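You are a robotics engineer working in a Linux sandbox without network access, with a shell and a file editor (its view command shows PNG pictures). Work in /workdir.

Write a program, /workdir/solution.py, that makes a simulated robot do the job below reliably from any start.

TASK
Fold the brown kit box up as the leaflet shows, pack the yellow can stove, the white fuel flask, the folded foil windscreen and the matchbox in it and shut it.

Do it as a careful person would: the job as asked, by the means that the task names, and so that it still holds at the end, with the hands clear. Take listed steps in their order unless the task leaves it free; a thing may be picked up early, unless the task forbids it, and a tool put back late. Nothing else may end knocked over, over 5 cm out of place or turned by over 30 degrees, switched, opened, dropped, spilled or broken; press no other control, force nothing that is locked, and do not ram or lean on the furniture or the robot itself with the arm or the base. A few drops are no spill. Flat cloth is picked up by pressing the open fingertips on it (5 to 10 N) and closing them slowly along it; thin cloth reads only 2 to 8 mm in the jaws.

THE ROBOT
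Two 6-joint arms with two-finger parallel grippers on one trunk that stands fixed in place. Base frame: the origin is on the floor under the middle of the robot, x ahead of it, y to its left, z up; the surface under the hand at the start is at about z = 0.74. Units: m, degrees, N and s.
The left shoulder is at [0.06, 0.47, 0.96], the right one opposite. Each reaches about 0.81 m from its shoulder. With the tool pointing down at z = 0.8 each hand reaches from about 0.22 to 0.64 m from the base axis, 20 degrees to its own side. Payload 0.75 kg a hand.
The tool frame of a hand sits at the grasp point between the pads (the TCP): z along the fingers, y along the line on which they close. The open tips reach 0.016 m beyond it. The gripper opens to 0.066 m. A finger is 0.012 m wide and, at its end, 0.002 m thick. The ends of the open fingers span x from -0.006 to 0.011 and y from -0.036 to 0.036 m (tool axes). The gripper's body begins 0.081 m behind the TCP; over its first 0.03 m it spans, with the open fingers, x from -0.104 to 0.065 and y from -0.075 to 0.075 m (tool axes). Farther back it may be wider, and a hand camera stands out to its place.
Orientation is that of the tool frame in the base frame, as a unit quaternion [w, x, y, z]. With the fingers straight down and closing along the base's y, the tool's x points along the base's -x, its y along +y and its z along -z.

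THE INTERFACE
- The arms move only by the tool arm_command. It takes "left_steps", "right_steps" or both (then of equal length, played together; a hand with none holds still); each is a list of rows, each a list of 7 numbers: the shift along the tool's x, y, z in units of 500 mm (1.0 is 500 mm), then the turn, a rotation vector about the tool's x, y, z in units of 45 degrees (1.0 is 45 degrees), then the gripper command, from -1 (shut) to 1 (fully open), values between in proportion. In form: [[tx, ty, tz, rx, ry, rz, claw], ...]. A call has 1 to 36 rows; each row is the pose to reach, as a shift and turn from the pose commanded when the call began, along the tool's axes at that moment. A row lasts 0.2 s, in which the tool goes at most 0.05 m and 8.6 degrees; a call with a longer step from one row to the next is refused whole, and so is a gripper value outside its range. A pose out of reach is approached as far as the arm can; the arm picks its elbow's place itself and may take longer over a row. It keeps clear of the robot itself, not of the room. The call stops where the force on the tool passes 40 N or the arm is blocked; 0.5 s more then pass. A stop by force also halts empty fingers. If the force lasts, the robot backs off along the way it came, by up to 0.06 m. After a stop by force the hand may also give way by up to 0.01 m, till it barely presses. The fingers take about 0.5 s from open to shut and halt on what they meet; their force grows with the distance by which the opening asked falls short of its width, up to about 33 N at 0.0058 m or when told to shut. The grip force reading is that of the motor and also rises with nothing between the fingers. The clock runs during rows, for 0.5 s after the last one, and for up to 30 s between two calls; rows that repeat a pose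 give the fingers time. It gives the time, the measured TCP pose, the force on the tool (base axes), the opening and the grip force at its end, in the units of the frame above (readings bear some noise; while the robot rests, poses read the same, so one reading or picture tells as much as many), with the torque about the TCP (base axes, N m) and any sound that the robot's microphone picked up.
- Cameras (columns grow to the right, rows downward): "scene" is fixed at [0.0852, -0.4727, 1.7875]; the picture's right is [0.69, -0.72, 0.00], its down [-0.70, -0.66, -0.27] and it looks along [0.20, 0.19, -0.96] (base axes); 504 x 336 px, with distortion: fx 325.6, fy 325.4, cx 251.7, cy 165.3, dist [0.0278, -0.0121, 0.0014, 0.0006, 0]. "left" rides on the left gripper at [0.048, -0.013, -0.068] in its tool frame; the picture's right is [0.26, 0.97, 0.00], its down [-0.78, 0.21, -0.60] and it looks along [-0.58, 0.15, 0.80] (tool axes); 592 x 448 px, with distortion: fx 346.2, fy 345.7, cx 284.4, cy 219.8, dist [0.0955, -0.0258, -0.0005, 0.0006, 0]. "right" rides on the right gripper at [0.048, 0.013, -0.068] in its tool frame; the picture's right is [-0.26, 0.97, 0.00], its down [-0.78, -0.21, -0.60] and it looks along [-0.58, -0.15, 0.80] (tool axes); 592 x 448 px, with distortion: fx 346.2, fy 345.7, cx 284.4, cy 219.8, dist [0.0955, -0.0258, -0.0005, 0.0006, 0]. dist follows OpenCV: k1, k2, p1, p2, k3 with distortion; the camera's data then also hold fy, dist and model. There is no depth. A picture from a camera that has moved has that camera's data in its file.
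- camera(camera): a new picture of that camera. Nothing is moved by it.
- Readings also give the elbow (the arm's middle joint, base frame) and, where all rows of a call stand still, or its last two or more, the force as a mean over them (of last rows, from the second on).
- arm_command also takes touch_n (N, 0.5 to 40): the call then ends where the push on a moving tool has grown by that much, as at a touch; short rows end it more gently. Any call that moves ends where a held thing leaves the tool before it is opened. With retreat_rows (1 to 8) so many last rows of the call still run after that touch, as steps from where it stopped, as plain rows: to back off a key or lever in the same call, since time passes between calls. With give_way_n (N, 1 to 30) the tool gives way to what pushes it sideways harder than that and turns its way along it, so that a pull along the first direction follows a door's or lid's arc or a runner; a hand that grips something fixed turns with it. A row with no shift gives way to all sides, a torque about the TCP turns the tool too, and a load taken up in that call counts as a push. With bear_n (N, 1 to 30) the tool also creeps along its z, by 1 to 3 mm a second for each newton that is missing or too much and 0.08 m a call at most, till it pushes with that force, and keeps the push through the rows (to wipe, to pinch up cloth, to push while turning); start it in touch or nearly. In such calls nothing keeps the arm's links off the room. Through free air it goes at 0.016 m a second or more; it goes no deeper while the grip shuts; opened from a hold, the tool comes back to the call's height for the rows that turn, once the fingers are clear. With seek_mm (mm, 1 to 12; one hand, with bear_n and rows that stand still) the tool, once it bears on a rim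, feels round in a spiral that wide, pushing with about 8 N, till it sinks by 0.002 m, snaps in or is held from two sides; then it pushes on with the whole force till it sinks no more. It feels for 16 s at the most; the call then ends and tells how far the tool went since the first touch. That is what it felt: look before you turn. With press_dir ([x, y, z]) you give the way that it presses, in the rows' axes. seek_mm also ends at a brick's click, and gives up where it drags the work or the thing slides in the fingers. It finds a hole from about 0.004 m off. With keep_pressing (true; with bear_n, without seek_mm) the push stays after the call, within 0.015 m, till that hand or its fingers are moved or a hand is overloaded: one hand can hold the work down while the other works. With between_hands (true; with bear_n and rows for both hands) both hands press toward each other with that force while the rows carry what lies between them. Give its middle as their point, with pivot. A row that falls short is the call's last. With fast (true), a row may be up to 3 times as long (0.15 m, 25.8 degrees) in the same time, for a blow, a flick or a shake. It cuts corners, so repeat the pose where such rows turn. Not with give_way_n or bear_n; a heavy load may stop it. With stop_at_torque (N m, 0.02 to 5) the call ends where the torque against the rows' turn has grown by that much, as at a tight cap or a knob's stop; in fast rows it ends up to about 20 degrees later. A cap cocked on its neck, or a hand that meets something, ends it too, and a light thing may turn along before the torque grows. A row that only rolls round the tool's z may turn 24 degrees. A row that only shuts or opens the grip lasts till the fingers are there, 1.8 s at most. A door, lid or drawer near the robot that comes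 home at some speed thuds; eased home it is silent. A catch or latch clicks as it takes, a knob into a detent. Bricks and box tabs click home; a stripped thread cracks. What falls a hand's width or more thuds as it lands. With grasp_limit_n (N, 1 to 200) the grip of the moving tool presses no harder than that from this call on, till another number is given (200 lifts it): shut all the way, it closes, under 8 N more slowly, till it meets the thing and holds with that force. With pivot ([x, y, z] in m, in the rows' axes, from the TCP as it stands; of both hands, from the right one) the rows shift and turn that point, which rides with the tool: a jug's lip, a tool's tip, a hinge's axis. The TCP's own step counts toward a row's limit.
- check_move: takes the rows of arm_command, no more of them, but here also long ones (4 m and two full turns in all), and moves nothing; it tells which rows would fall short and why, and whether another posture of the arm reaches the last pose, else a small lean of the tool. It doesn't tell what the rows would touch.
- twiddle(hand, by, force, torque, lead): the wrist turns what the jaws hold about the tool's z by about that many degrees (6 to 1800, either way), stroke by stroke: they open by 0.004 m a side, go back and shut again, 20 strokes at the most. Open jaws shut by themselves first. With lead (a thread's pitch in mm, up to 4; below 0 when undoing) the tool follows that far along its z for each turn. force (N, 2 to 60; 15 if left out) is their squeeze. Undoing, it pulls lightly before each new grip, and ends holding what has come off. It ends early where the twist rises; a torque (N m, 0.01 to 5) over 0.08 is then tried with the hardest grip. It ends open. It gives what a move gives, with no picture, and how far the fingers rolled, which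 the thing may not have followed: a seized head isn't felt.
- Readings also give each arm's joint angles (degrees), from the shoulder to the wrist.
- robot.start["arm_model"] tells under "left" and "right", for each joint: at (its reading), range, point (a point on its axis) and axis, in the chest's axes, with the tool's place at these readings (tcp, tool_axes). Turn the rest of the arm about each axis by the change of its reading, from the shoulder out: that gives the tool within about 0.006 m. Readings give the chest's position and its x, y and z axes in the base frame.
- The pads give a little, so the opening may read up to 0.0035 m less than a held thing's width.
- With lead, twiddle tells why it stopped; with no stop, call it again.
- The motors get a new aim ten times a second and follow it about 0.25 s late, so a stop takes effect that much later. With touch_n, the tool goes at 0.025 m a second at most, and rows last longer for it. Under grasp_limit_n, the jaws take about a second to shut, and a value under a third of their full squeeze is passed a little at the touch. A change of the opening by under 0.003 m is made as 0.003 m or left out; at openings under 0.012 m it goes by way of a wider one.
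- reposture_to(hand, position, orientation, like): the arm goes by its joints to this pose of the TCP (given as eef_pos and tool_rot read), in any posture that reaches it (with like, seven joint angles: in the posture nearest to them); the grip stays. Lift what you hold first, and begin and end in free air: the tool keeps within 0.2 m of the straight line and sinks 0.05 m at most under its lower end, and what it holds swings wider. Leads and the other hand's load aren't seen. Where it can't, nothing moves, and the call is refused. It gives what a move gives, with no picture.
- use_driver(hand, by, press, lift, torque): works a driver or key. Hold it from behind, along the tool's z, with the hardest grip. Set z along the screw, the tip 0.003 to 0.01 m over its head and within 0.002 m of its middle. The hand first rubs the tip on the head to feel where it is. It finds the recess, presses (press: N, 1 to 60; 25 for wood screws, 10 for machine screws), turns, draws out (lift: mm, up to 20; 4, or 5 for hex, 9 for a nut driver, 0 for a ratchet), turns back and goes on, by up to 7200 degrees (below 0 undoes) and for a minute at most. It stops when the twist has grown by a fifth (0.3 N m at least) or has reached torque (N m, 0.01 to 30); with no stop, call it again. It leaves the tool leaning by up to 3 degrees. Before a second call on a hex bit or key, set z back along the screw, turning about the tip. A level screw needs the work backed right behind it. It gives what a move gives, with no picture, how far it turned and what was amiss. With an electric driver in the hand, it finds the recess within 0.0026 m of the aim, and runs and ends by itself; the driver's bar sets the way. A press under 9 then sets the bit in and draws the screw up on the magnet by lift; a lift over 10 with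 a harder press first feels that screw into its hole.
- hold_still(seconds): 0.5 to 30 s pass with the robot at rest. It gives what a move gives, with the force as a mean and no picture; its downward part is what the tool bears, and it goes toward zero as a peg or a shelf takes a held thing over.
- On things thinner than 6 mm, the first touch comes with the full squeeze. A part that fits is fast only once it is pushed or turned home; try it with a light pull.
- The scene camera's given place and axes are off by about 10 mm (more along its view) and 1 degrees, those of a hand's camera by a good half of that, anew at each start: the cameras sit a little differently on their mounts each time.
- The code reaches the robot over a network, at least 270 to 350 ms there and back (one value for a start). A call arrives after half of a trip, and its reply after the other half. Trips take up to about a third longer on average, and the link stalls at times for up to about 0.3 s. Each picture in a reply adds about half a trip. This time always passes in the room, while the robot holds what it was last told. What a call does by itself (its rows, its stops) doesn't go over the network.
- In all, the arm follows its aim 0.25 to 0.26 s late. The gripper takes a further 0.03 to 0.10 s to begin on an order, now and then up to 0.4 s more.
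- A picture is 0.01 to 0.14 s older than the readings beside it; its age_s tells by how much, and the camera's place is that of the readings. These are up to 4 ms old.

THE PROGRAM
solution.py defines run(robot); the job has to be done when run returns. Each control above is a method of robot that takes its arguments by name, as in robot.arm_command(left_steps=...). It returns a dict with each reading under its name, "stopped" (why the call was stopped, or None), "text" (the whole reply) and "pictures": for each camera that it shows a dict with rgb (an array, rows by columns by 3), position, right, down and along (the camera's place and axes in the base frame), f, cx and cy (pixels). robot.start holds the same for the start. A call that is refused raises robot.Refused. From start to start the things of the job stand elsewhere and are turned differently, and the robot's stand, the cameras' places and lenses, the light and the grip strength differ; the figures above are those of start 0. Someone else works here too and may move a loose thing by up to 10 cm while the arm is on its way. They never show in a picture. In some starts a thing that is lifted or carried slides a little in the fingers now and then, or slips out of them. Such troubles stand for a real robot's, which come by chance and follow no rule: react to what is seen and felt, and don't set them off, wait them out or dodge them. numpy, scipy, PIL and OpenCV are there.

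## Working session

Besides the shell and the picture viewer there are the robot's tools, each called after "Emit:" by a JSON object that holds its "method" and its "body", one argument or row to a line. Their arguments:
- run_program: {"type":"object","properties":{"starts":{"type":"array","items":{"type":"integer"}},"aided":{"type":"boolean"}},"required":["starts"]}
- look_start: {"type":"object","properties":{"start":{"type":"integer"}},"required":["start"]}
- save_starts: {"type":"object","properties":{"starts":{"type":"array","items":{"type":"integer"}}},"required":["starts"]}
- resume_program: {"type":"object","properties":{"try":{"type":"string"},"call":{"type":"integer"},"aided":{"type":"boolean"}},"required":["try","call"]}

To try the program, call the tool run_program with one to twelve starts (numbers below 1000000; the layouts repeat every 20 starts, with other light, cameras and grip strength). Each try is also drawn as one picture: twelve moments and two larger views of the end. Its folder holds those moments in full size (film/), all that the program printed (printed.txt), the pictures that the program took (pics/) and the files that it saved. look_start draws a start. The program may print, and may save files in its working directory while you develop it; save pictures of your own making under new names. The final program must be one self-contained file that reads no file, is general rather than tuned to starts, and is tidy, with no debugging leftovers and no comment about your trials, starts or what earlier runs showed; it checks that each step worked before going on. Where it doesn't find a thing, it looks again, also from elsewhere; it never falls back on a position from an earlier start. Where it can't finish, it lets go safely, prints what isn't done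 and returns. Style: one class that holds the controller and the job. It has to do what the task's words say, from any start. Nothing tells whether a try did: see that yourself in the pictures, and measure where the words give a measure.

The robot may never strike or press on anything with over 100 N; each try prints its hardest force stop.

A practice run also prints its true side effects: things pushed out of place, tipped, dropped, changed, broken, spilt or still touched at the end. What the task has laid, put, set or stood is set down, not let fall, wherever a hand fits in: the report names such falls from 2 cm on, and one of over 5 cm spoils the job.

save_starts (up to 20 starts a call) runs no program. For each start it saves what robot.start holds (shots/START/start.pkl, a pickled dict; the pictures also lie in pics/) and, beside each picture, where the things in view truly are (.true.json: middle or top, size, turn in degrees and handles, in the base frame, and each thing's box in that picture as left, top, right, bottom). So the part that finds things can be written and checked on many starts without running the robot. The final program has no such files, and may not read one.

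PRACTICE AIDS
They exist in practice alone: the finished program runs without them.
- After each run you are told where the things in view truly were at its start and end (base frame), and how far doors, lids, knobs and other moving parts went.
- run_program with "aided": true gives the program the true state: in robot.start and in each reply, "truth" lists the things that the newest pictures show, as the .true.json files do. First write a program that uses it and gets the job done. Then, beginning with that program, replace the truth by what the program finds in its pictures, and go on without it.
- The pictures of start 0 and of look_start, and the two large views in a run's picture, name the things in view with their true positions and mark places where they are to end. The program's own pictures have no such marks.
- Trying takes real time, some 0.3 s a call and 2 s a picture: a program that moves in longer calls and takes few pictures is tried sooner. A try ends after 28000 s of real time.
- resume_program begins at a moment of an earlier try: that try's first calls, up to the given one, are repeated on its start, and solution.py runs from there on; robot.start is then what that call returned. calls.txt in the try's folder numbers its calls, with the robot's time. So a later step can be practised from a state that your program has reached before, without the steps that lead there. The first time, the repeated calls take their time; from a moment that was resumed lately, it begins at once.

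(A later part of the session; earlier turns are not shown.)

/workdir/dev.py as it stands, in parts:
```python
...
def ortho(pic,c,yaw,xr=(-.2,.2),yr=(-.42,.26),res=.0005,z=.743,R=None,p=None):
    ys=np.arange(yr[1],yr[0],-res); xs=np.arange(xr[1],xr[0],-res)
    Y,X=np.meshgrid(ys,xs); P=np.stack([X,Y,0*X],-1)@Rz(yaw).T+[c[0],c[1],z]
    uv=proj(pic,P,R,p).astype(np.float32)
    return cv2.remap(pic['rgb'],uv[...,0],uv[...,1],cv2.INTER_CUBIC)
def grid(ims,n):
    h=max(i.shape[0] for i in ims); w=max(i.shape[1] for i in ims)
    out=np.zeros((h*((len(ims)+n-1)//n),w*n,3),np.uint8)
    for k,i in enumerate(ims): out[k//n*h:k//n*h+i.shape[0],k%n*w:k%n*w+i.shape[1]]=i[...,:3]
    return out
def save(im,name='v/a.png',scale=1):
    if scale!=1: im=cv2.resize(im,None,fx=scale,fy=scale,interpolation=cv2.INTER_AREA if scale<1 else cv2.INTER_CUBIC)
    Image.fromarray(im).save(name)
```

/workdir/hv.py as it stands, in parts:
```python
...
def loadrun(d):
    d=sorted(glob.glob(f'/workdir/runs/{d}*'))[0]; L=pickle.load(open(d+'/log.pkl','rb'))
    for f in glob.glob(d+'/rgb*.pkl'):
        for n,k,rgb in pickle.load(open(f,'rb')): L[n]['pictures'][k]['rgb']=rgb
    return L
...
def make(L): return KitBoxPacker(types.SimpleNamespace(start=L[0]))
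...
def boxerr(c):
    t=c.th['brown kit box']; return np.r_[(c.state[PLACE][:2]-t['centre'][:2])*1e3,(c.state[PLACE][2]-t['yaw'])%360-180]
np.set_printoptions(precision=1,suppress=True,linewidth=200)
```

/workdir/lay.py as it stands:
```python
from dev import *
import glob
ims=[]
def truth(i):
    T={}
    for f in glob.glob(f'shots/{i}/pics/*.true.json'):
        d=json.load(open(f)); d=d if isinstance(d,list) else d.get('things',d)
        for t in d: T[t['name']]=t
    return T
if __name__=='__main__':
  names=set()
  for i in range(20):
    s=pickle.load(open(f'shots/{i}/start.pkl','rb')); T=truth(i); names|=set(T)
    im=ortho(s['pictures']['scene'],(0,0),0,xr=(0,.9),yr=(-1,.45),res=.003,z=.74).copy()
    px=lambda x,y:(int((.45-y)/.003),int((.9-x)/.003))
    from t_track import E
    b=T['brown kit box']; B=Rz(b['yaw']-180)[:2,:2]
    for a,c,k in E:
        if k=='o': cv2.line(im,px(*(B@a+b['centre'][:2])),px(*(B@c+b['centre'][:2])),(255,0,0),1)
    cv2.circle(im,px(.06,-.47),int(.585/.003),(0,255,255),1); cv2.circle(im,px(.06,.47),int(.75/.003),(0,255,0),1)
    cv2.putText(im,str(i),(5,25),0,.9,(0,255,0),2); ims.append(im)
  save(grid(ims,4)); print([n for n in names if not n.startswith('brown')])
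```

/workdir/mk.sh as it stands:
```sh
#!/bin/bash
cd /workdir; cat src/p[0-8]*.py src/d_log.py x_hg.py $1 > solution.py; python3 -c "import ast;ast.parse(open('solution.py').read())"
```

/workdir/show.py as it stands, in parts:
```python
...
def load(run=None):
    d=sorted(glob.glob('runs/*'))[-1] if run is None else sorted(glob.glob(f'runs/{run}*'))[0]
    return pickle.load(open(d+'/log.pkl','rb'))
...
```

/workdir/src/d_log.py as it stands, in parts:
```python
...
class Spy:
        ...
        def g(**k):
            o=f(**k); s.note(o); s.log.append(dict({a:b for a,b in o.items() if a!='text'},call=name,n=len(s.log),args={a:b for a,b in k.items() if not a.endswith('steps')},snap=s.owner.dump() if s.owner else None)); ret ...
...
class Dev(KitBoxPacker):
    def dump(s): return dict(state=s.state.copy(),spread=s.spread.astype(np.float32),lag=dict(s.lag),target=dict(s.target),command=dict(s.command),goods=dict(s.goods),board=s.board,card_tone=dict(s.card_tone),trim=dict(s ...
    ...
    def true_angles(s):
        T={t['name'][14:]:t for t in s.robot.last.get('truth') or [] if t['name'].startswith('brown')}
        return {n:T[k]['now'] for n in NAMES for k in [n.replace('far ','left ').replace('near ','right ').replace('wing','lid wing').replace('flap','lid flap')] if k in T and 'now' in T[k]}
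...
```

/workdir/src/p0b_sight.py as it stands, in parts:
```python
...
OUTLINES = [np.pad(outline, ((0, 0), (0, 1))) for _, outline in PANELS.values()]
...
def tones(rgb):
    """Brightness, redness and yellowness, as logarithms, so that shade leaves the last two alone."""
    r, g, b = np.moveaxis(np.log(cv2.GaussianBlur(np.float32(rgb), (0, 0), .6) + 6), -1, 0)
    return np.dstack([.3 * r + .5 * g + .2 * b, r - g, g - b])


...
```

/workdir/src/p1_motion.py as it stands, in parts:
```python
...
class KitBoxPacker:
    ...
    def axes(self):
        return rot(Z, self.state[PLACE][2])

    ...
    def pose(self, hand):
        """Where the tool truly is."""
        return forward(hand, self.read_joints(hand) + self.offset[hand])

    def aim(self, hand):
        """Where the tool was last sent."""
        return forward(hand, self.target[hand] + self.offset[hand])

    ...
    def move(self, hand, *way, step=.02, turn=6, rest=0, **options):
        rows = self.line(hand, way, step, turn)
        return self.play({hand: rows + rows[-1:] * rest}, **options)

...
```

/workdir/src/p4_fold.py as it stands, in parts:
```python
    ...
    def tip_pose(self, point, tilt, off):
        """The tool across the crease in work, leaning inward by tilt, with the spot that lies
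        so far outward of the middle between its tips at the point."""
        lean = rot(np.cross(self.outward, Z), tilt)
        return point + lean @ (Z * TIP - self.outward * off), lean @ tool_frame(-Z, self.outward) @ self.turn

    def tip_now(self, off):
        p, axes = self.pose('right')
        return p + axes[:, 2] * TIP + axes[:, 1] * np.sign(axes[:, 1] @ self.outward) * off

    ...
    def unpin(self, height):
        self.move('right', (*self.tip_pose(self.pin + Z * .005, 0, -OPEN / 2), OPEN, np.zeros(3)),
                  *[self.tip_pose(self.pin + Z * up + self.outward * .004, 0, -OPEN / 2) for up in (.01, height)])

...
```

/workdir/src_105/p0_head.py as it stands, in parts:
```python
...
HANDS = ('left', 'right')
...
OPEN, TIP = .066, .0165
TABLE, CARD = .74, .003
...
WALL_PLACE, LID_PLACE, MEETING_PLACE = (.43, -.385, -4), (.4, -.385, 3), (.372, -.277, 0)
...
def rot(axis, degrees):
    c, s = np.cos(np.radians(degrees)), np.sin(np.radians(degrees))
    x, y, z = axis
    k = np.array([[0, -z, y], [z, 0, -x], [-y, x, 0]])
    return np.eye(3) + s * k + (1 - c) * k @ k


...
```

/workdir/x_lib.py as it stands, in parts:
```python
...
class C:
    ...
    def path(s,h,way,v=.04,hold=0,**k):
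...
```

View /workdir/v/a.png

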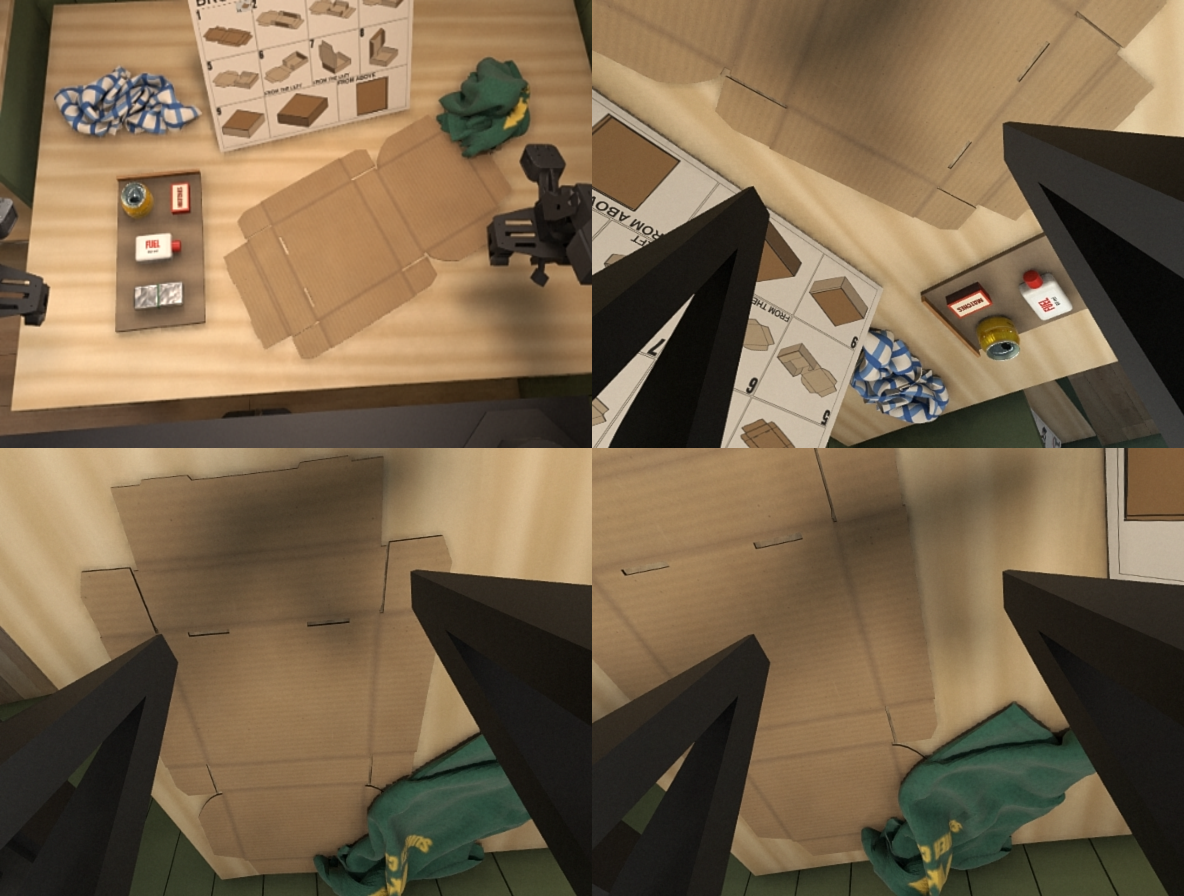

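```bash
cd /workdir && cat > t41.py <<'E'
from hv import *
np.set_printoptions(precision=3)
L=pickle.load(open('runs/106_start195/log.pkl','rb')); c=make(L); h='right'
for n in range(111,119):
    o=L[n]
    for k,v in o['snap'].items(): setattr(c,k,v)
    c.reply=o; T={t['name'][14:]:t for t in o['truth'] if t['name'].startswith('brown')}
    p,a=c.pose(h); w=o['right_width']; b=T.get('')
    tips=[((p+a[:,2]*TIP+s*a[:,1]*w/2-np.r_[b['centre'][:2],TABLE]-np.r_[c.gauge[:2],0])@rot(Z,b['yaw']-180)*1e3).round(1) for s in (1,-1)]
    print(n,b['centre'],b['yaw'],b.get('tilt'),tips,{k:(t['centre'][2],t.get('now')) for k,t in T.items() if k in('left side','left front ear','lid')},o['right_finger_force'],[ (k,str(v)[:80]) for k,v in o.items() if k not in L[0] and k not in ('args','snap') and 'mean' not in k])
E
python3 t41.py
cat > t42.py <<'E'
from hv import *
from dev import ortho
from lay import truth
ims=[];S={}
for i in range(20):
    s=pickle.load(open(f'shots/{i}/start.pkl','rb')); T=truth(i)
    im=ortho(s['pictures']['scene'],(0,0),0,xr=(.15,.9),yr=(-.9,0),res=.003,z=.755).copy()
    px=lambda p:(int((0-p[1])/.003),int((.9-p[0])/.003))
    t=tones(im); g=np.uint8((t[...,1]<-.2)&(im.sum(2)>15)); g=cv2.morphologyEx(g,cv2.MORPH_OPEN,np.ones((3,3))); g[:25]=0; g[:,285:]=0; g[170:]=0
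    n,lab,st,_=cv2.connectedComponentsWithStats(g)
    b=T['brown kit box']; B=rot(Z,b['yaw']-180)
    if n>1:
        k=1+st[1:,4].argmax(); r,cc=np.nonzero(lab==k); P=np.c_[.9-r*.003,-cc*.003]; S[i]=(P,b)
        print(i,'x%.3f..%.3f y%.3f..%.3f'%(P[:,0].min(),P[:,0].max(),P[:,1].min(),P[:,1].max()),st[k,4])
    for o in OUTLINES:
        cv2.polylines(im,[np.int32([px(B@p+b['centre']) for p in o])],True,(255,0,0),1)
        cv2.polylines(im,[np.int32([px(rot(Z,WALL_PLACE[2])@p+[*WALL_PLACE[:2],0]) for p in o])],True,(0,0,255),1)
    cv2.putText(im,str(i),(5,25),0,.9,(0,255,0),2); ims.append(im)
save(grid(ims,5)); pickle.dump(S,open('shirts.pkl','wb'))
E
python3 t42.py
```

```text
111 [0.425, -0.396, 0.742] 174.0 0 [array([90.2, 65.2,  0.8]), array([149.2,  66. ,   0.3])] {'left front ear': (0.744, 0.0), 'left side': (0.744, 6.0)} 7.4 [("right joints allow a turn about the tool's z of", '[240.0, -100.0]')]
112 [0.425, -0.396, 0.741] 174.0 0 [array([90.3, 65.3,  1.6]), array([146.9,  66. ,  14.3])] {'left front ear': (0.751, 0.0), 'left side': (0.751, 21.1)} 9.1 [("right joints allow a turn about the tool's z of", '[230.0, -110.0]')]
113 [0.425, -0.396, 0.741] 174.0 0 [array([90.8, 65.7,  1.8]), array([142.3,  66.1,  26. ])] {'left front ear': (0.757, 0.0), 'left side': (0.757, 35.1)} 8.1 [("right joints allow a turn about the tool's z of", '[210.0, -140.0]')]
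114 [0.424, -0.397, 0.742] 174.0 0 [array([97.7, 68.2,  2. ]), array([135.1,  67.5,  32. ])] {'left front ear': (0.748, 0.0), 'left side': (0.748, 14.8)} 0.1 [("right joints allow a turn about the tool's z of", '[140.0, -210.0]')]
115 [0.42, -0.401, 0.783] 174.0 5 [array([97.1, 67.9, 53.4]), array([135.6,  68.5,  84.8])] {'left front ear': (0.803, 0.0), 'left side': (0.801, 14.8)} 0.5 [("right joints allow a turn about the tool's z of", '[170.0, -180.0]')]
116 [0.423, -0.4, 0.804] 174.0 4 [array([97.5, 68. , 70.9]), array([135.8,  68.7, 102.6])] {'left front ear': (0.82, 0.0), 'left side': (0.818, 14.7)} 0.2 [("right joints allow a turn about the tool's z of", '[180.0, -170.0]')]
117 [0.391, -0.242, 0.742] 101.0 0 [array([ 94.9, 180.8, 171.3]), array([ 99.7, 115.2, 167.4])] {'left front ear': (0.748, -0.0), 'left side': (0.748, 14.7)} 0.0 [("right joints allow a turn about the tool's z of", '[70.0, -270.0]')]
118 [0.391, -0.242, 0.742] 101.0 0 [array([ 76.5, 174.1, 186.3]), array([ 64. , 109.4, 186.8])] {'left front ear': (0.748, -0.0), 'left side': (0.748, 14.7)} 0.1 [("right joints allow a turn about the tool's z of", '[60.0, -280.0]')]
0 x0.591..0.798 y-0.852..-0.675 2545
1 x0.591..0.798 y-0.720..-0.525 2724
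2 x0.576..0.780 y-0.795..-0.531 2776
3 x0.687..0.786 y-0.852..-0.780 570
4 x0.612..0.804 y-0.843..-0.654 2313
5 x0.672..0.825 y-0.726..-0.555 1540
6 x0.567..0.774 y-0.660..-0.474 2360
7 x0.651..0.819 y-0.681..-0.501 1641
8 x0.606..0.801 y-0.852..-0.663 2266
9 x0.648..0.825 y-0.702..-0.510 2246
10 x0.612..0.810 y-0.765..-0.576 2443
11 x0.585..0.702 y-0.747..-0.600 1009
12 x0.600..0.825 y-0.831..-0.645 2802
13 x0.642..0.825 y-0.642..-0.453 2332
14 x0.573..0.753 y-0.681..-0.471 2238
15 x0.594..0.795 y-0.768..-0.576 2229
16 x0.624..0.819 y-0.783..-0.597 2402
17 x0.552..0.750 y-0.807..-0.621 2387
18 x0.627..0.780 y-0.837..-0.672 1327
19 x0.564..0.762 y-0.645..-0.453 2143
```

View /workdir/v/a.png

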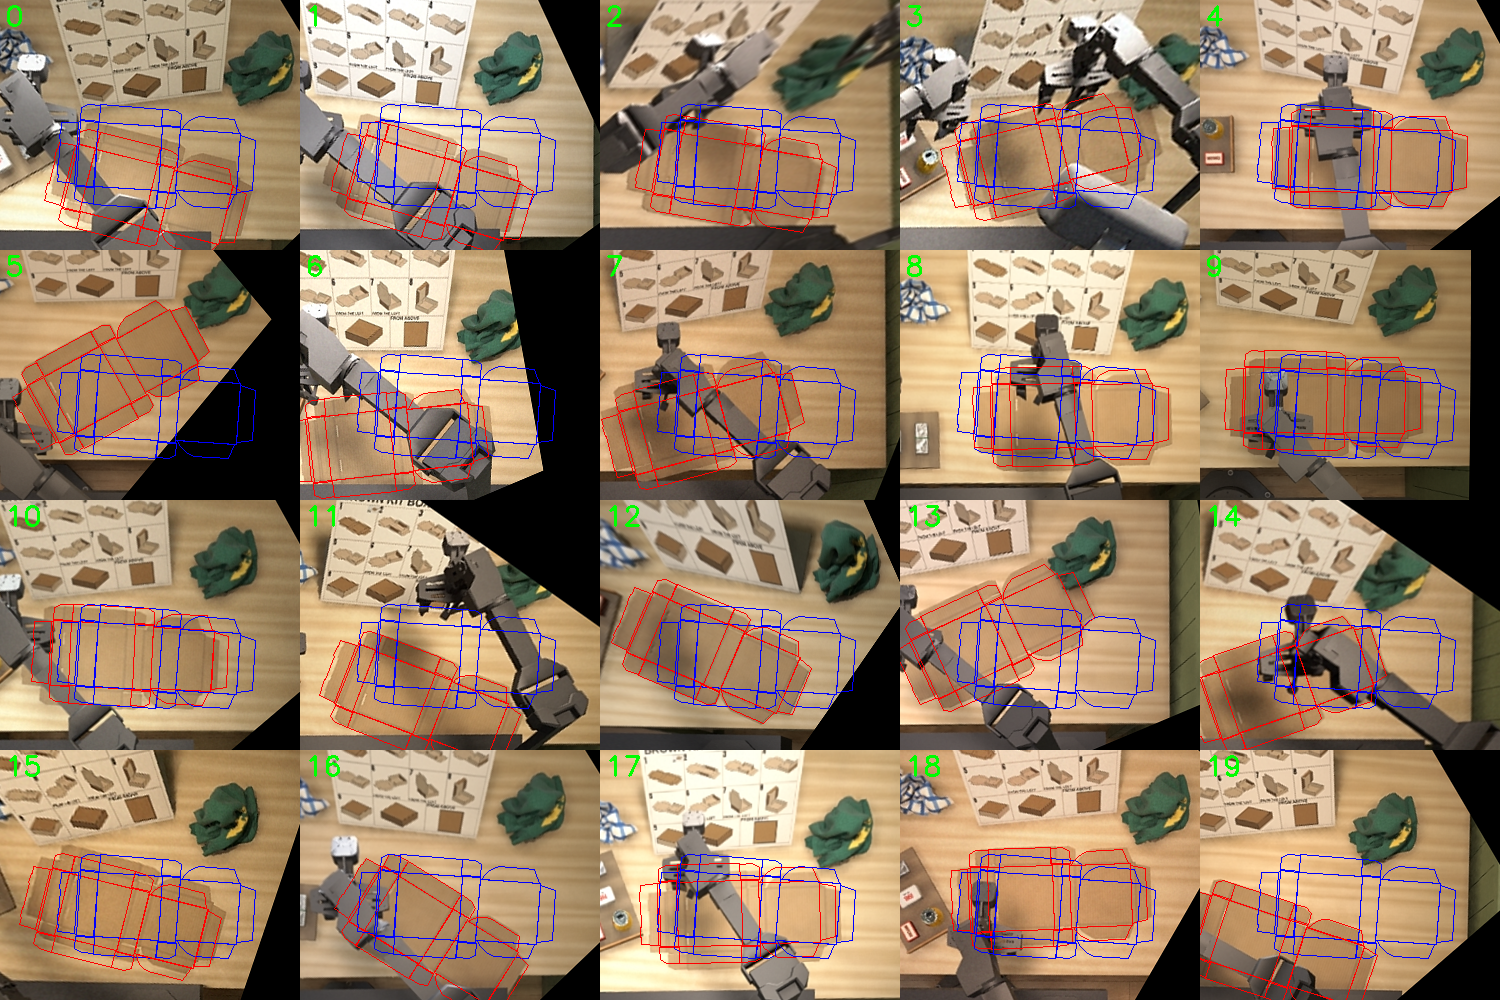

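```bash
cd /workdir && ls -l --time-style=full-iso runs/106_start193/pics/*.png | awk '{print $9,$7}' | sed 's/.*pics.//' | sort -n | sed -n 15,28p; ls runs/106_start193/film; grep -h "slid" runs/10[345]_start*/out.txt | cut -c1-130 | head -50; echo; sed -n 14,24p runs/*_start145/out.txt | cut -c1-150; python3 - <<'E'
from PIL import Image
import glob
F=sorted(glob.glob('/workdir/runs/106_start193/film/*'))
ims=[Image.open(f) for f in F[:4]]; print([m.size for m in ims])
o=Image.new('RGB',(1500,500))
for i,m in enumerate(ims[:3]):
    w,h=m.size; o.paste(m.crop((int(w*.55),0,w,int(h*.68))).resize((500,500),Image.LANCZOS),(i*500,0))
o.save('/workdir/v/a.png')
E
```

```text
036_left.png 00:00:00.000000000
039_left.png 00:00:00.000000000
043_right.png 00:00:00.000000000
054_right.png 00:00:00.000000000
066_right.png 00:00:00.000000000
078_right.png 00:00:00.000000000
107_right.png 00:00:00.000000000
134_right.png 00:00:00.000000000
163_right.png 00:00:00.000000000
182_right.png 00:00:00.000000000
205_right.png 00:00:00.000000000
226_right.png 00:00:00.000000000
237_right.png 00:00:00.000000000
240_right.png 00:00:00.000000000
00_0s.png
01_76s.png
02_187s.png
03_381s.png
04_727s.png
05_995s.png
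06_1359s.png
07_1867s.png
08_2548s.png
09_2972s.png
10_3475s.png
11_3970s.png
#43 slid e[3 13 1] F[-8 10 17] w0.0/24 b[431 -391]0   
#120 slid e[-2 -8 0] F[-11 -7 17] w0.0/26 b[438 -385]1   
#319 slid e[-5 -14 -0] F[-8 -3 13] w0.0/0 b[436 -391]-4   
#43 slid e[-9 -2 2] F[-6 6 3] w0.0/0 b[402 -338]-29   
#54 slid e[1 1 1] F[-7 5 3] w0.0/0 b[406 -339]-28   
#66 slid e[-2 5 -1] F[-9 7 10] w0.0/24 b[471 -400]-12   
#75 slid e[3 -4 1] F[8 -1 4] w0.0/26 b[430 -391]-8   
#166 slid e[-3 -4 -0] F[-12 -5 17] w0.0/6 b[427 -388]-6   
#44 slid e[-1 8 0] F[5 4 5] w0.0/19 b[430 -387]1   
#135 slid e[-4 -5 0] F[-13 -6 16] w0.0/19 b[439 -389]3   
#444 slid e[-5 -13 0] F[-8 -2 12] w0.0/4 b[449 -396]-8   
#508 slid e[2 -7 0] F[8 -2 4] w0.0/17 b[432 -391]-7   
#586 slid e[9 -9 0] F[-2 -9 12] w0.0/11 b[387 -289]-2 F=49  
#598 slid e[4 -7 0] F[7 -1 5] w0.0/14 b[377 -281]-1   
#40 slid e[-5 6 -12] F[-8 5 2] w0.0/26 b[322 -282]-21   
#53 slid e[-12 4 -21] F[-9 3 2] w0.0/25 b[322 -282]-21   
#66 slid e[-13 5 -22] F[-9 3 2] w0.0/26 b[322 -282]-21   
#79 slid e[-14 5 -23] F[-7 4 2] w0.0/24 b[322 -282]-21   
#92 slid e[-11 1 -16] F[-9 3 2] w0.0/26 b[322 -282]-21   
#105 slid e[-13 3 -21] F[-8 5 1] w0.0/26 b[322 -282]-21   
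#118 slid e[-7 4 -10] F[-8 5 2] w0.0/26 b[322 -282]-21   
#131 slid e[-12 4 -21] F[-8 3 3] w0.0/25 b[322 -282]-21   
TROUBLE the box does not slide to where it can be worked on
#41 slid e[5 6 1] F[7 1 4] w0.0/26 b[431 -384]-3   
#136 slid e[-5 -1 -0] F[-13 -3 15] w0.0/0 b[434 -386]-1   
#39 slid e[5 8 1] F[9 1 7] w0.0/24 b[384 -406]2   
#50 slid e[-4 -2 -0] F[-14 -4 17] w0.0/26 b[425 -396]-1   
#148 slid e[-2 -8 -0] F[-12 -7 18] w0.0/13 b[432 -393]2   
#44 slid e[-2 6 0] F[1 3 5] w0.0/26 b[430 -387]1   
#136 slid e[-5 -3 -0] F[-14 -4 16] w0.0/0 b[435 -387]3   
#352 slid e[4 -13 0] F[-6 -7 16] w0.0/0 b[435 -384]-7   
#447 slid e[5 -14 0] F[-1 -6 10] w0.0/0 b[434 -387]-7   
#459 slid e[6 -8 -0] F[-0 -6 10] w0.3/0 b[390 -299]-2   
#469 slid e[4 -7 0] F[4 -1 6] w0.0/0 b[375 -276]0   
#39 slid e[0 5 -1] F[-7 5 12] w0.0/26 b[403 -394]3   
#71 slid e[-4 -2 -0] F[-12 -3 15] w0.3/0 b[427 -388]1 SL=10  
#143 slid e[-5 -6 -1] F[-16 -6 22] w0.0/0 b[432 -385]3   
#42 slid e[10 21 -1] F[-6 8 16] w0.0/21 b[436 -387]-3   
#137 slid e[-1 -9 0] F[-13 -6 18] w0.5/0 b[432 -383]1   

#39 slid e[5 8 1] F[9 1 7] w0.0/24 b[384 -406]2   
V#42 r .90 p-33,10,12 e2.4,-0.1,0.4 
#50 slid e[-4 -2 -0] F[-14 -4 17] w0.0/26 b[425 -396]-1   
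V#53 r .91 p-6,-2,-0 e2.8,-0.4,0.4 
#69  to 0 tilt -0 w 59 e[1 -0 1] F[10 2 18] w58.0/10 b[423 -397]-1 SL=2  
#70  to 15 tilt 13 w 58 e[-5 -1 -1] F[5 1 26] w51.3/0 b[423 -397]-1   
V#75 r .89 p9,3,-1 e2.1,0.2,0.3 SL:2/0
#92  to 0 tilt -0 w 58 e[1 -1 0] F[10 2 22] w56.5/9 b[415 -400]0   
#93  to 15 tilt 13 w 57 e[-3 -1 -0] F[9 2 24] w55.9/9 b[415 -400]0 SL=16  
#94  to 30 tilt 27 w 57 e[-8 -1 -2] F[-1 3 29] w48.3/0 b[416 -399]0 SL=7  
V#99 r .91 p10,4,-1 e2.2,0.3,0.4 SL:9/7
[(640, 400), (640, 400), (640, 400), (640, 400)]
```

View /workdir/v/a.png

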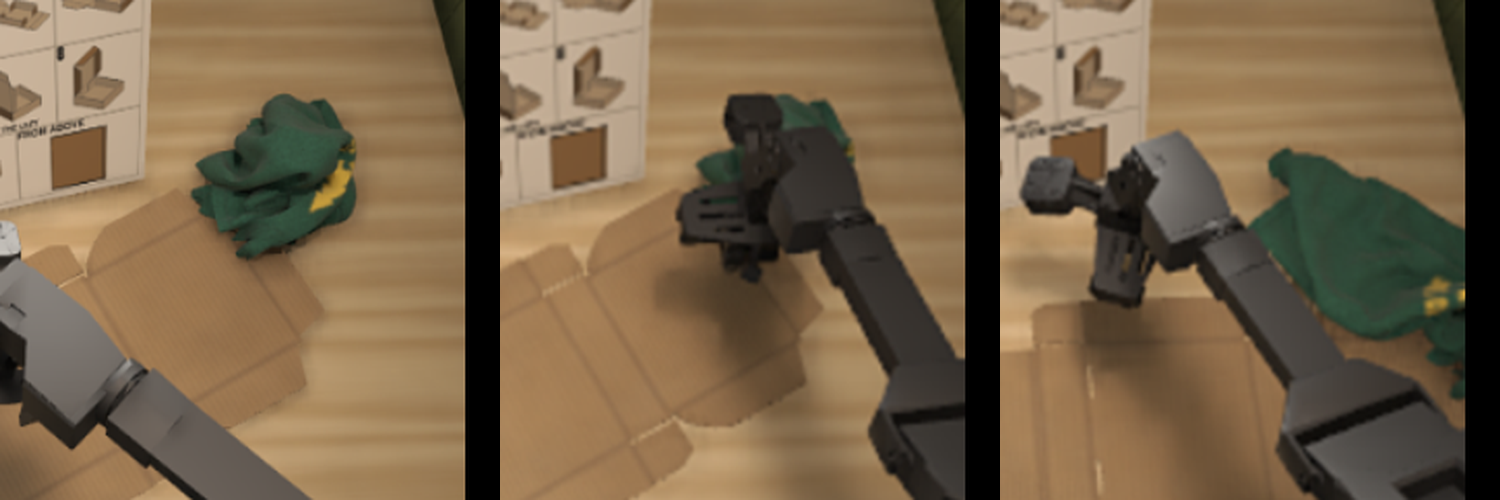

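```bash
cd /workdir && cat > t43.py <<'E'
from hv import *
import re,os
for d in sorted(glob.glob('runs/10[3-6]_start*')):
    if not os.path.exists(d+'/log.pkl'): continue
    L=pickle.load(open(d+'/log.pkl','rb')); c=make(L); out=[]
    for m in re.finditer(r'#(\d+)  to (\d+) tilt (-?\d+) w \d+ .* w([\d.]+)/(\d+) ',open(d+'/out.txt').read()):
        n=int(m[1])
        if int(m[5])>1 or int(m[2])>50: continue
        def tip(n):
            o=L[n]
            for k,v in o['snap'].items(): setattr(c,k,v)
            c.reply=o; b=[t for t in o['truth'] if t['name']=='brown kit box']
            if not b: return None
            b=b[0]; p,a=c.pose('right'); w=o['right_width']
            T=[((p+a[:,2]*TIP+s*a[:,1]*w/2-np.r_[b['centre'][:2],TABLE]-np.r_[c.gauge[:2],0])@rot(Z,b['yaw']-180)*1e3) for s in (1,-1)]
            return T
        a,b=tip(n-1),tip(n)
        if a is None or b is None: continue
        i=int(b[1][2]<b[0][2]); o=b[1-i]-b[i]; k=int(abs(o[1])>abs(o[0])); s=np.sign(o[k])
        name,cr=(('S',96.5) if b[i][1]>-150 else ('w',92)) if k==0 else (('fl',332) if s<0 else ('I',156) if b[i][1]>120 else ('F',96.5))
        z=[t['centre'][2] for j in (1,2) for t in L[n+j].get('truth',[]) if t['name']=='brown kit box']
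        out.append(f"{name}{'+-'[int(s<0)]} t{m[3]} {a[i][k]*s-cr:.0f}>{b[i][k]*s-cr:.0f}"+(' LIFT' if z and max(z)>.746 else ''))
    print(d[5:],'; '.join(out))
E
python3 t43.py; grep -h " to 4[0-9] tilt [34][0-9] w 5" runs/10[3-6]_start*/out.txt | awk '{for(i=1;i<=NF;i++) if($i ~ /^w[0-9]/) w=$i; printf "%s/%s %s %s; ", $3,$5,w,$NF}'
```

```text
103_start122 S+ t27 -4>-4; S+ t40 -4>3; fl- t26 -7>-7; w+ t21 -4>-4; w- t27 -2>-1; w- t27 -4>-4
103_start136 S+ t40 -4>-3; fl- t26 -7>-6; w+ t26 2>3
103_start149 S+ t40 -5>-6; S- t4 2>2; S- t27 -0>-0; S- t22 1>1; I+ t40 -5>-3; fl- t26 -6>-6; w+ t39 2>4; w- t13 -5>-5; w- t4 -4>-4; w- t13 -30>-29; w- t26 -29>-29; w- t13 -29>-29; w- t26 -29>-29; w- t21 -5>-5; w- t26 -4>-3; w- t13 -30>-29; w- t27 -29>-29; w- t26 -3>-3; w- t13 -2>-2; w- t9 -2>-3; w- t9 -2>-2; w- t26 -3>-2; w- t13 -28>-28; w- t26 -28>-28
104_start131 
104_start138 S+ t27 -3>-3; F+ t28 -1>4; fl- t26 -8>-8; w+ t22 -0>-0
104_start145 S+ t13 -5>-5; S+ t27 -4>-4; I+ t40 -6>-6; F+ t42 -2>-2; fl- t27 4>4; fl- t40 -3>-3; w+ t21 2>2
105_start169 S+ t40 -6>-8; fl- t26 -7>-8; w+ t39 -1>-6
105_start171 S+ t27 -5>-4; I+ t40 -3>0; F+ t41 3>2; fl- t26 -7>-8; w+ t39 -2>-3; w- t26 -4>-3
105_start179 S+ t27 -5>-4; fl- t40 -4>-2; w+ t26 -3>-2; w+ t40 -4>-3
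106_start194 S+ t13 -4>-4; S+ t40 -4>-4; S- t40 -5>1; I+ t40 -2>2; fl- t22 -6>-6; w+ t22 4>4
106_start195 S+ t13 -6>-5; S+ t27 -6>-6; S+ t40 -6>1 LIFT
44/41 w50.3/9 SR=41; 45/40 w52.5/9 I=36; 46/39 w47.3/8 fl=46; 45/40 w47.8/0 SL=12; 45/40 w49.8/8 SR=41; 45/40 w52.0/5 com; 47/39 w50.0/8 I=51; 45/40 w46.6/0 SL=10; 44/41 w50.3/9 SR=41; 45/40 w52.9/0 com; 45/40 w51.1/10 I=48; 44/41 w49.8/9 SL=45; 44/41 w49.8/10 SR=40; 45/40 w52.5/8 I=37; 45/40 w43.5/6 fl=44; 45/40 w49.9/7 SL=45; 45/40 w50.3/10 SR=41; 45/40 w45.3/0 I=5; 49/40 w53.7/8 com; 45/40 w43.0/0 fl=12; 45/40 w48.0/0 SL=10; 44/41 w50.2/10 SR=41; 45/40 w51.8/5 com; 44/40 w43.4/8 fl=46; 45/40 w49.3/6 SL=50; 45/41 w50.6/10 SR=41; 45/40 w50.2/0 com; 47/39 w50.9/8 I=50; 45/40 w41.9/4 fl=43; 45/40 w50.1/3 SL=48; 44/41 w49.9/8 SR=41; 45/40 w52.7/8 I=36; 45/40 w44.4/0 com; 45/40 w49.7/5 SL=48; 44/41 w50.0/10 SR=43; 45/40 w50.0/0 com; 45/39 w43.0/5 fl=43; 45/40 w47.5/0 SL=11; 45/40 w46.4/0 SR=13; 45/40 w50.0/0 com; 45/40 w46.4/8 fl=49; 45/40 w47.9/0 SL=15; 
```

```bash
cd /workdir && cp -r src src_106 && cat x_hg.py | head -30; cat > mk40.py <<'E'
import pickle,base64,sys
L=pickle.load(open('runs/106_start195/log.pkl','rb')); s=dict(L[114]['snap']); s.pop('spread')
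def plain(v):
    if isinstance(v,dict): return '{'+','.join(f'{k!r}:{plain(x)}' for k,x in v.items())+'}'
    if isinstance(v,(tuple,list)): return '['+','.join(map(plain,v))+']'
    if hasattr(v,'shape'): return f'np.array({v.tolist()!r})' if v.shape else repr(float(v))
    return repr(v)
open('e40.py','w').write('SNAP='+plain(s)+'\n'+open(sys.argv[1]).read())
E
cat > e40a.py <<'E'
def job(c):
    for k,v in SNAP.items(): setattr(c,k,v)
    c.outward=c.axes@X; c.turn=np.eye(3)
    if c.tip_pose(c.origin,40,0)[1][:,1]@c.aim('right')[1][:,1]<0: c.turn=rot(Z,180)
    def z(tag):
        b=c.robot.th['brown kit box']; print(tag,b['centre'],b['yaw'],c.true_angles().get('far side'),c.reply['right_contact_force'],c.reply['right_width'],c.reply['stopped']); return b['centre'][2]
    wide=c.reply['right_width']; tilt=40; c.pin=c.tip_now(-wide/2); print(((c.pin-c.origin)@c.axes).round(4),wide)
    c.move('right',(*c.tip_pose(c.pin,tilt,-wide/2),wide,-Z*6),*[(*c.tip_pose(c.pin,tilt*(1-s),-w/2),w,-Z*4) for s,w in zip(np.linspace(0,1,12),np.linspace(wide,OPEN,12))][1:],turn=4)
    z('rolled')
    c.unpin(.035)
    if z('A lifted')<.745: return
    c.move('right',(*c.tip_pose(c.pin,0,-OPEN/2),OPEN),rest=1); z('down')
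    c.move('right',*[(*c.tip_pose(c.pin,12,-w/2),w) for w in np.linspace(OPEN,.016,8)],(*c.tip_pose(c.pin,0,-.008),.016,-Z*6),rest=1); z('closed')
    c.move('right',*[c.tip_pose(c.pin+c.outward*.016,t,.008) for t in range(-5,-31,-5)],rest=1); z('pried')
    c.move('right',(c.pose('right')[0]+Z*.035,None,None,np.zeros(3))); z('C lifted')
E
python3 mk40.py e40a.py && ./mk.sh e40.py
```

```text
class Hg:
    """hinge helper: H point, n outward, a axis"""
    def __init__(s,c,H,n,flip=1):
        o,B=c.tbox(); s.H=o+B@np.array(H); s.n=B@np.array(n,float); s.a=np.cross(s.n,Z); s.R0=tool_frame(-Z,flip*s.n)
    def tip(s,d,z,phi,off):   # the point 'off' outward of the tool axis at the tips goes to (d,z) from the hinge
        Q=rot(s.a,phi); R=Q@s.R0
        return s.H+s.n*d+Z*z-Q@(s.n*off-Z*TIP),R
    def pol(s,th,r,phi,off): return s.tip(r*np.cos(np.radians(th)),r*np.sin(np.radians(th)),phi,off)
    def face(s,th,r): return s.pol(th,r,th-90,0)
def arc(f,a,b): return [f(t) for t in np.linspace(a,b,int(abs(b-a)/5)+2)]
OFF={17:([1.66,.04,-.31,-3.89,.5,1.74],[-.28,1.23,-1.24,1.26,1.06,.57]),6:([-.93,-.26,-.09,1.64,1.38,-1.55],[.07,.25,.12,-.29,-1.56,.28]),12:([-.63,-.25,-.04,1.13,.16,-1.5],[-.73,.72,-.21,1.32,-1.22,-1.5])}
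def known(c,n): c.state[12:18],c.state[:6]=OFF[n]
def auto(c):
    import itertools
    p=np.array(c.robot.start['right_eef_pos']); n=min(POS,key=lambda k:np.linalg.norm(p-POS[k])); known(c,n)
POS={6: [0.3341, -0.1132, 1.0238], 12: [0.4149, -0.2472, 1.0274], 17: [0.3967, -0.2802, 1.0192]}
```

Emit:
{"method": "resume_program", "body": {
  "try": "106_start195",
  "call": 114,
  "aided": true
}}

```text
start 195: the program crashed; ended at 244 s after 0 calls; force stops 0; side effects: kit box is still touched; picture: runs/107_start195/film.png
truly, at the start (base frame, m): brown kit box middle [0.414, -0.28, 0.741], turned 166.0 degrees; yellow can stove middle [0.344, 0.195, 0.772], turned 24.0 degrees; brown kit box inside top [0.413, -0.281, 0.743], turned 166.0 degrees; white fuel flask middle [0.417, 0.129, 0.761], turned 24.0 degrees; folded foil windscreen middle [0.452, 0.052, 0.758], turned 24.0 degrees; matchbox middle [0.421, 0.23, 0.757], turned 114.0 degrees; brown kit box right front ear middle [0.324, -0.131, 0.741], turned to -0.0 degrees (shut 90.0, open 0.0); brown kit box wall top middle [0.451, -0.131, 0.741], turned to -0.0 degrees (shut 90.0, open 0.0); brown kit box inner wall middle [0.458, -0.102, 0.741], turned to -0.0 degrees (shut 90.0, open 0.0); brown kit box front wall middle [0.443, -0.16, 0.741], turned to -0.0 degrees (shut 90.0, open 0.0); brown kit box right side middle [0.294, -0.25, 0.741], turned to 0.0 degrees (shut 90.0, open 0.0); kit goods board middle [0.415, 0.134, 0.75], turned 24.0 degrees; brown kit box left front ear middle [0.563, -0.19, 0.741], turned to -0.0 degrees (shut 90.0, open 0.0); brown kit box left side middle [0.533, -0.309, 0.741], turned to 0.0 degrees (shut 90.0, open 0.0); brown kit box back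 wall middle [0.384, -0.399, 0.741], turned to -0.0 degrees (shut 90.0, open 0.0); brown kit box left back ear middle [0.504, -0.428, 0.741], turned to 0.0 degrees (shut 90.0, open 0.0)
truly, at the end (base frame, m): brown kit box middle [0.424, -0.397, 0.742], turned 174.0 degrees; yellow can stove middle [0.344, 0.195, 0.772], turned 24.0 degrees; white fuel flask middle [0.417, 0.129, 0.761], turned 24.0 degrees; folded foil windscreen middle [0.452, 0.052, 0.758], turned 24.0 degrees; matchbox middle [0.421, 0.23, 0.757], turned 114.0 degrees; brown kit box left front ear middle [0.558, -0.287, 0.748], turned to 0.0 degrees (shut 90.0, open 0.0); brown kit box left side middle [0.546, -0.409, 0.748], turned to 14.8 degrees (shut 90.0, open 0.0); brown kit box front wall middle [0.436, -0.274, 0.742], turned to 0.1 degrees (shut 90.0, open 0.0); brown kit box wall top middle [0.439, -0.245, 0.742], turned to 0.0 degrees (shut 90.0, open 0.0); brown kit box inner wall middle [0.442, -0.215, 0.742], turned to 0.0 degrees (shut 90.0, open 0.0); brown kit box left back ear middle [0.534, -0.531, 0.748], turned to 0.0 degrees (shut 90.0, open 0.0); box leaflet middle [0.721, -0.278, 0.873], turned -78.0 degrees; brown kit box back wall middle [0.412, -0.52, 0.742], turned to 0.0 degrees (shut 90.0, open 0.0); brown kit box right front ear middle [0.314, -0.263, 0.742], turned to -0.0 degrees (shut 90.0, open 0.0); brown kit box right side middle [0.302, -0.385, 0.742], turned to 0.0 degrees (shut 90.0, open 0.0); kit goods board middle [0.415, 0.134, 0.75], turned 24.0 degrees
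truly, parts that move: brown kit box right front ear turns from 90 (shut) to 0 (open) degrees: -0 at the start, -0 to -0 on the way, -0 at the end; brown kit box wall top turns from 90 (shut) to 0 (open) degrees: -0 at the start, -0 to -0 on the way, 0 at the end; brown kit box inner wall turns from 90 (shut) to 0 (open) degrees: -0 at the start, -0 to -0 on the way, 0 at the end; brown kit box front wall turns from 90 (shut) to 0 (open) degrees: -0 at the start, -0 to 0.1 on the way, 0.1 at the end; brown kit box right side turns from 90 (shut) to 0 (open) degrees: 0 at the start, 0 to 0 on the way, 0 at the end; brown kit box left front ear turns from 90 (shut) to 0 (open) degrees: -0 at the start, -0 to -0 on the way, 0 at the end; brown kit box left side turns from 90 (shut) to 0 (open) degrees: 0 at the start, 0 to 35.1 on the way, 14.8 at the end; brown kit box back wall turns from 90 (shut) to 0 (open) degrees: -0 at the start, -0 to -0 on the way, 0 at the end
Traceback (most recent call last):
  File "solution.py", line 1754, in run
    spy=Spy(robot); c=Dev(spy); spy.owner=c
                      ~~~^^^^^
  File "solution.py", line 325, in __init__
    (p, axes), picture = self.read_pose(hand), robot.start['pictures'][hand]
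                                               ~~~~~~~~~~~~~~~~~~~~~~~^^^^^^
KeyError: 'left'
```

```bash
cd /workdir && cat >> e40a.py <<'E'
_run=run
def run(robot):
    robot.start['pictures']={h:dict(right=X,down=Y,along=Z,position=np.zeros(3)) for h in HANDS}
    for p in robot.start['pictures'].values(): p['rgb']=0
    _run(robot)
E
python3 mk40.py e40a.py && ./mk.sh e40.py
```

```text
(no output)
```

Emit:
{"method": "resume_program", "body": {
  "try": "106_start195",
  "call": 114,
  "aided": true
}}

```text
start 195: the program ran to its end; ended at 251 s after 2 calls; force stops 0; side effects: none; picture: runs/108_start195/film.png
truly, at the start (base frame, m): brown kit box middle [0.414, -0.28, 0.741], turned 166.0 degrees; yellow can stove middle [0.344, 0.195, 0.772], turned 24.0 degrees; brown kit box inside top [0.413, -0.281, 0.743], turned 166.0 degrees; white fuel flask middle [0.417, 0.129, 0.761], turned 24.0 degrees; folded foil windscreen middle [0.452, 0.052, 0.758], turned 24.0 degrees; matchbox middle [0.421, 0.23, 0.757], turned 114.0 degrees; brown kit box right front ear middle [0.324, -0.131, 0.741], turned to -0.0 degrees (shut 90.0, open 0.0); brown kit box wall top middle [0.451, -0.131, 0.741], turned to -0.0 degrees (shut 90.0, open 0.0); brown kit box inner wall middle [0.458, -0.102, 0.741], turned to -0.0 degrees (shut 90.0, open 0.0); brown kit box front wall middle [0.443, -0.16, 0.741], turned to -0.0 degrees (shut 90.0, open 0.0); brown kit box right side middle [0.294, -0.25, 0.741], turned to 0.0 degrees (shut 90.0, open 0.0); kit goods board middle [0.415, 0.134, 0.75], turned 24.0 degrees; brown kit box left front ear middle [0.563, -0.19, 0.741], turned to -0.0 degrees (shut 90.0, open 0.0); brown kit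 box left side middle [0.533, -0.309, 0.741], turned to 0.0 degrees (shut 90.0, open 0.0); brown kit box back wall middle [0.384, -0.399, 0.741], turned to -0.0 degrees (shut 90.0, open 0.0); brown kit box left back ear middle [0.504, -0.428, 0.741], turned to 0.0 degrees (shut 90.0, open 0.0)
truly, at the end (base frame, m): brown kit box middle [0.427, -0.397, 0.742], turned 177.0 degrees; yellow can stove middle [0.344, 0.195, 0.772], turned 24.0 degrees; white fuel flask middle [0.417, 0.129, 0.761], turned 24.0 degrees; folded foil windscreen middle [0.452, 0.052, 0.758], turned 24.0 degrees; matchbox middle [0.421, 0.23, 0.757], turned 114.0 degrees; brown kit box left front ear middle [0.556, -0.281, 0.748], turned to -0.1 degrees (shut 90.0, open 0.0); brown kit box left side middle [0.549, -0.404, 0.748], turned to 14.8 degrees (shut 90.0, open 0.0); brown kit box front wall middle [0.435, -0.274, 0.742], turned to 0.1 degrees (shut 90.0, open 0.0); box leaflet middle [0.721, -0.278, 0.873], turned -78.0 degrees; brown kit box wall top middle [0.436, -0.244, 0.742], turned to -0.1 degrees (shut 90.0, open 0.0); brown kit box inner wall middle [0.438, -0.214, 0.742], turned to -0.0 degrees (shut 90.0, open 0.0); brown kit box left back ear middle [0.542, -0.526, 0.749], turned to 0.5 degrees (shut 90.0, open 0.0); brown kit box back wall middle [0.42, -0.52, 0.742], turned to 0.0 degrees (shut 90.0, open 0.0); brown kit box right front ear middle [0.312, -0.267, 0.742], turned to 0.0 degrees (shut 90.0, open 0.0); brown kit box right side middle [0.304, -0.389, 0.742], turned to -0.0 degrees (shut 90.0, open 0.0); kit goods board middle [0.415, 0.134, 0.75], turned 24.0 degrees
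truly, parts that move: brown kit box right front ear turns from 90 (shut) to 0 (open) degrees: -0 at the start, -0 to -0 on the way, 0 at the end; brown kit box wall top turns from 90 (shut) to 0 (open) degrees: -0 at the start, -0.1 to -0 on the way, -0.1 at the end; brown kit box inner wall turns from 90 (shut) to 0 (open) degrees: -0 at the start, -0 to -0 on the way, -0 at the end; brown kit box front wall turns from 90 (shut) to 0 (open) degrees: -0 at the start, -0 to 0.1 on the way, 0.1 at the end; brown kit box right side turns from 90 (shut) to 0 (open) degrees: 0 at the start, 0 to 0 on the way, -0 at the end; brown kit box left front ear turns from 90 (shut) to 0 (open) degrees: -0 at the start, -0.1 to -0 on the way, -0.1 at the end; brown kit box left side turns from 90 (shut) to 0 (open) degrees: 0 at the start, 0 to 14.8 on the way, 14.8 at the end; brown kit box back wall turns from 90 (shut) to 0 (open) degrees: -0 at the start, -0 to -0 on the way, 0 at the end
[0.0948 0.0653 0.0022] 0.0479
rolled [0.427, -0.397, 0.742] 177.0 14.8 [-10.9, -2.1, 3.1] 0.0659 None
A lifted [0.427, -0.397, 0.742] 177.0 14.8 [11.4, 2.1, -4.1] 0.0659 None
```

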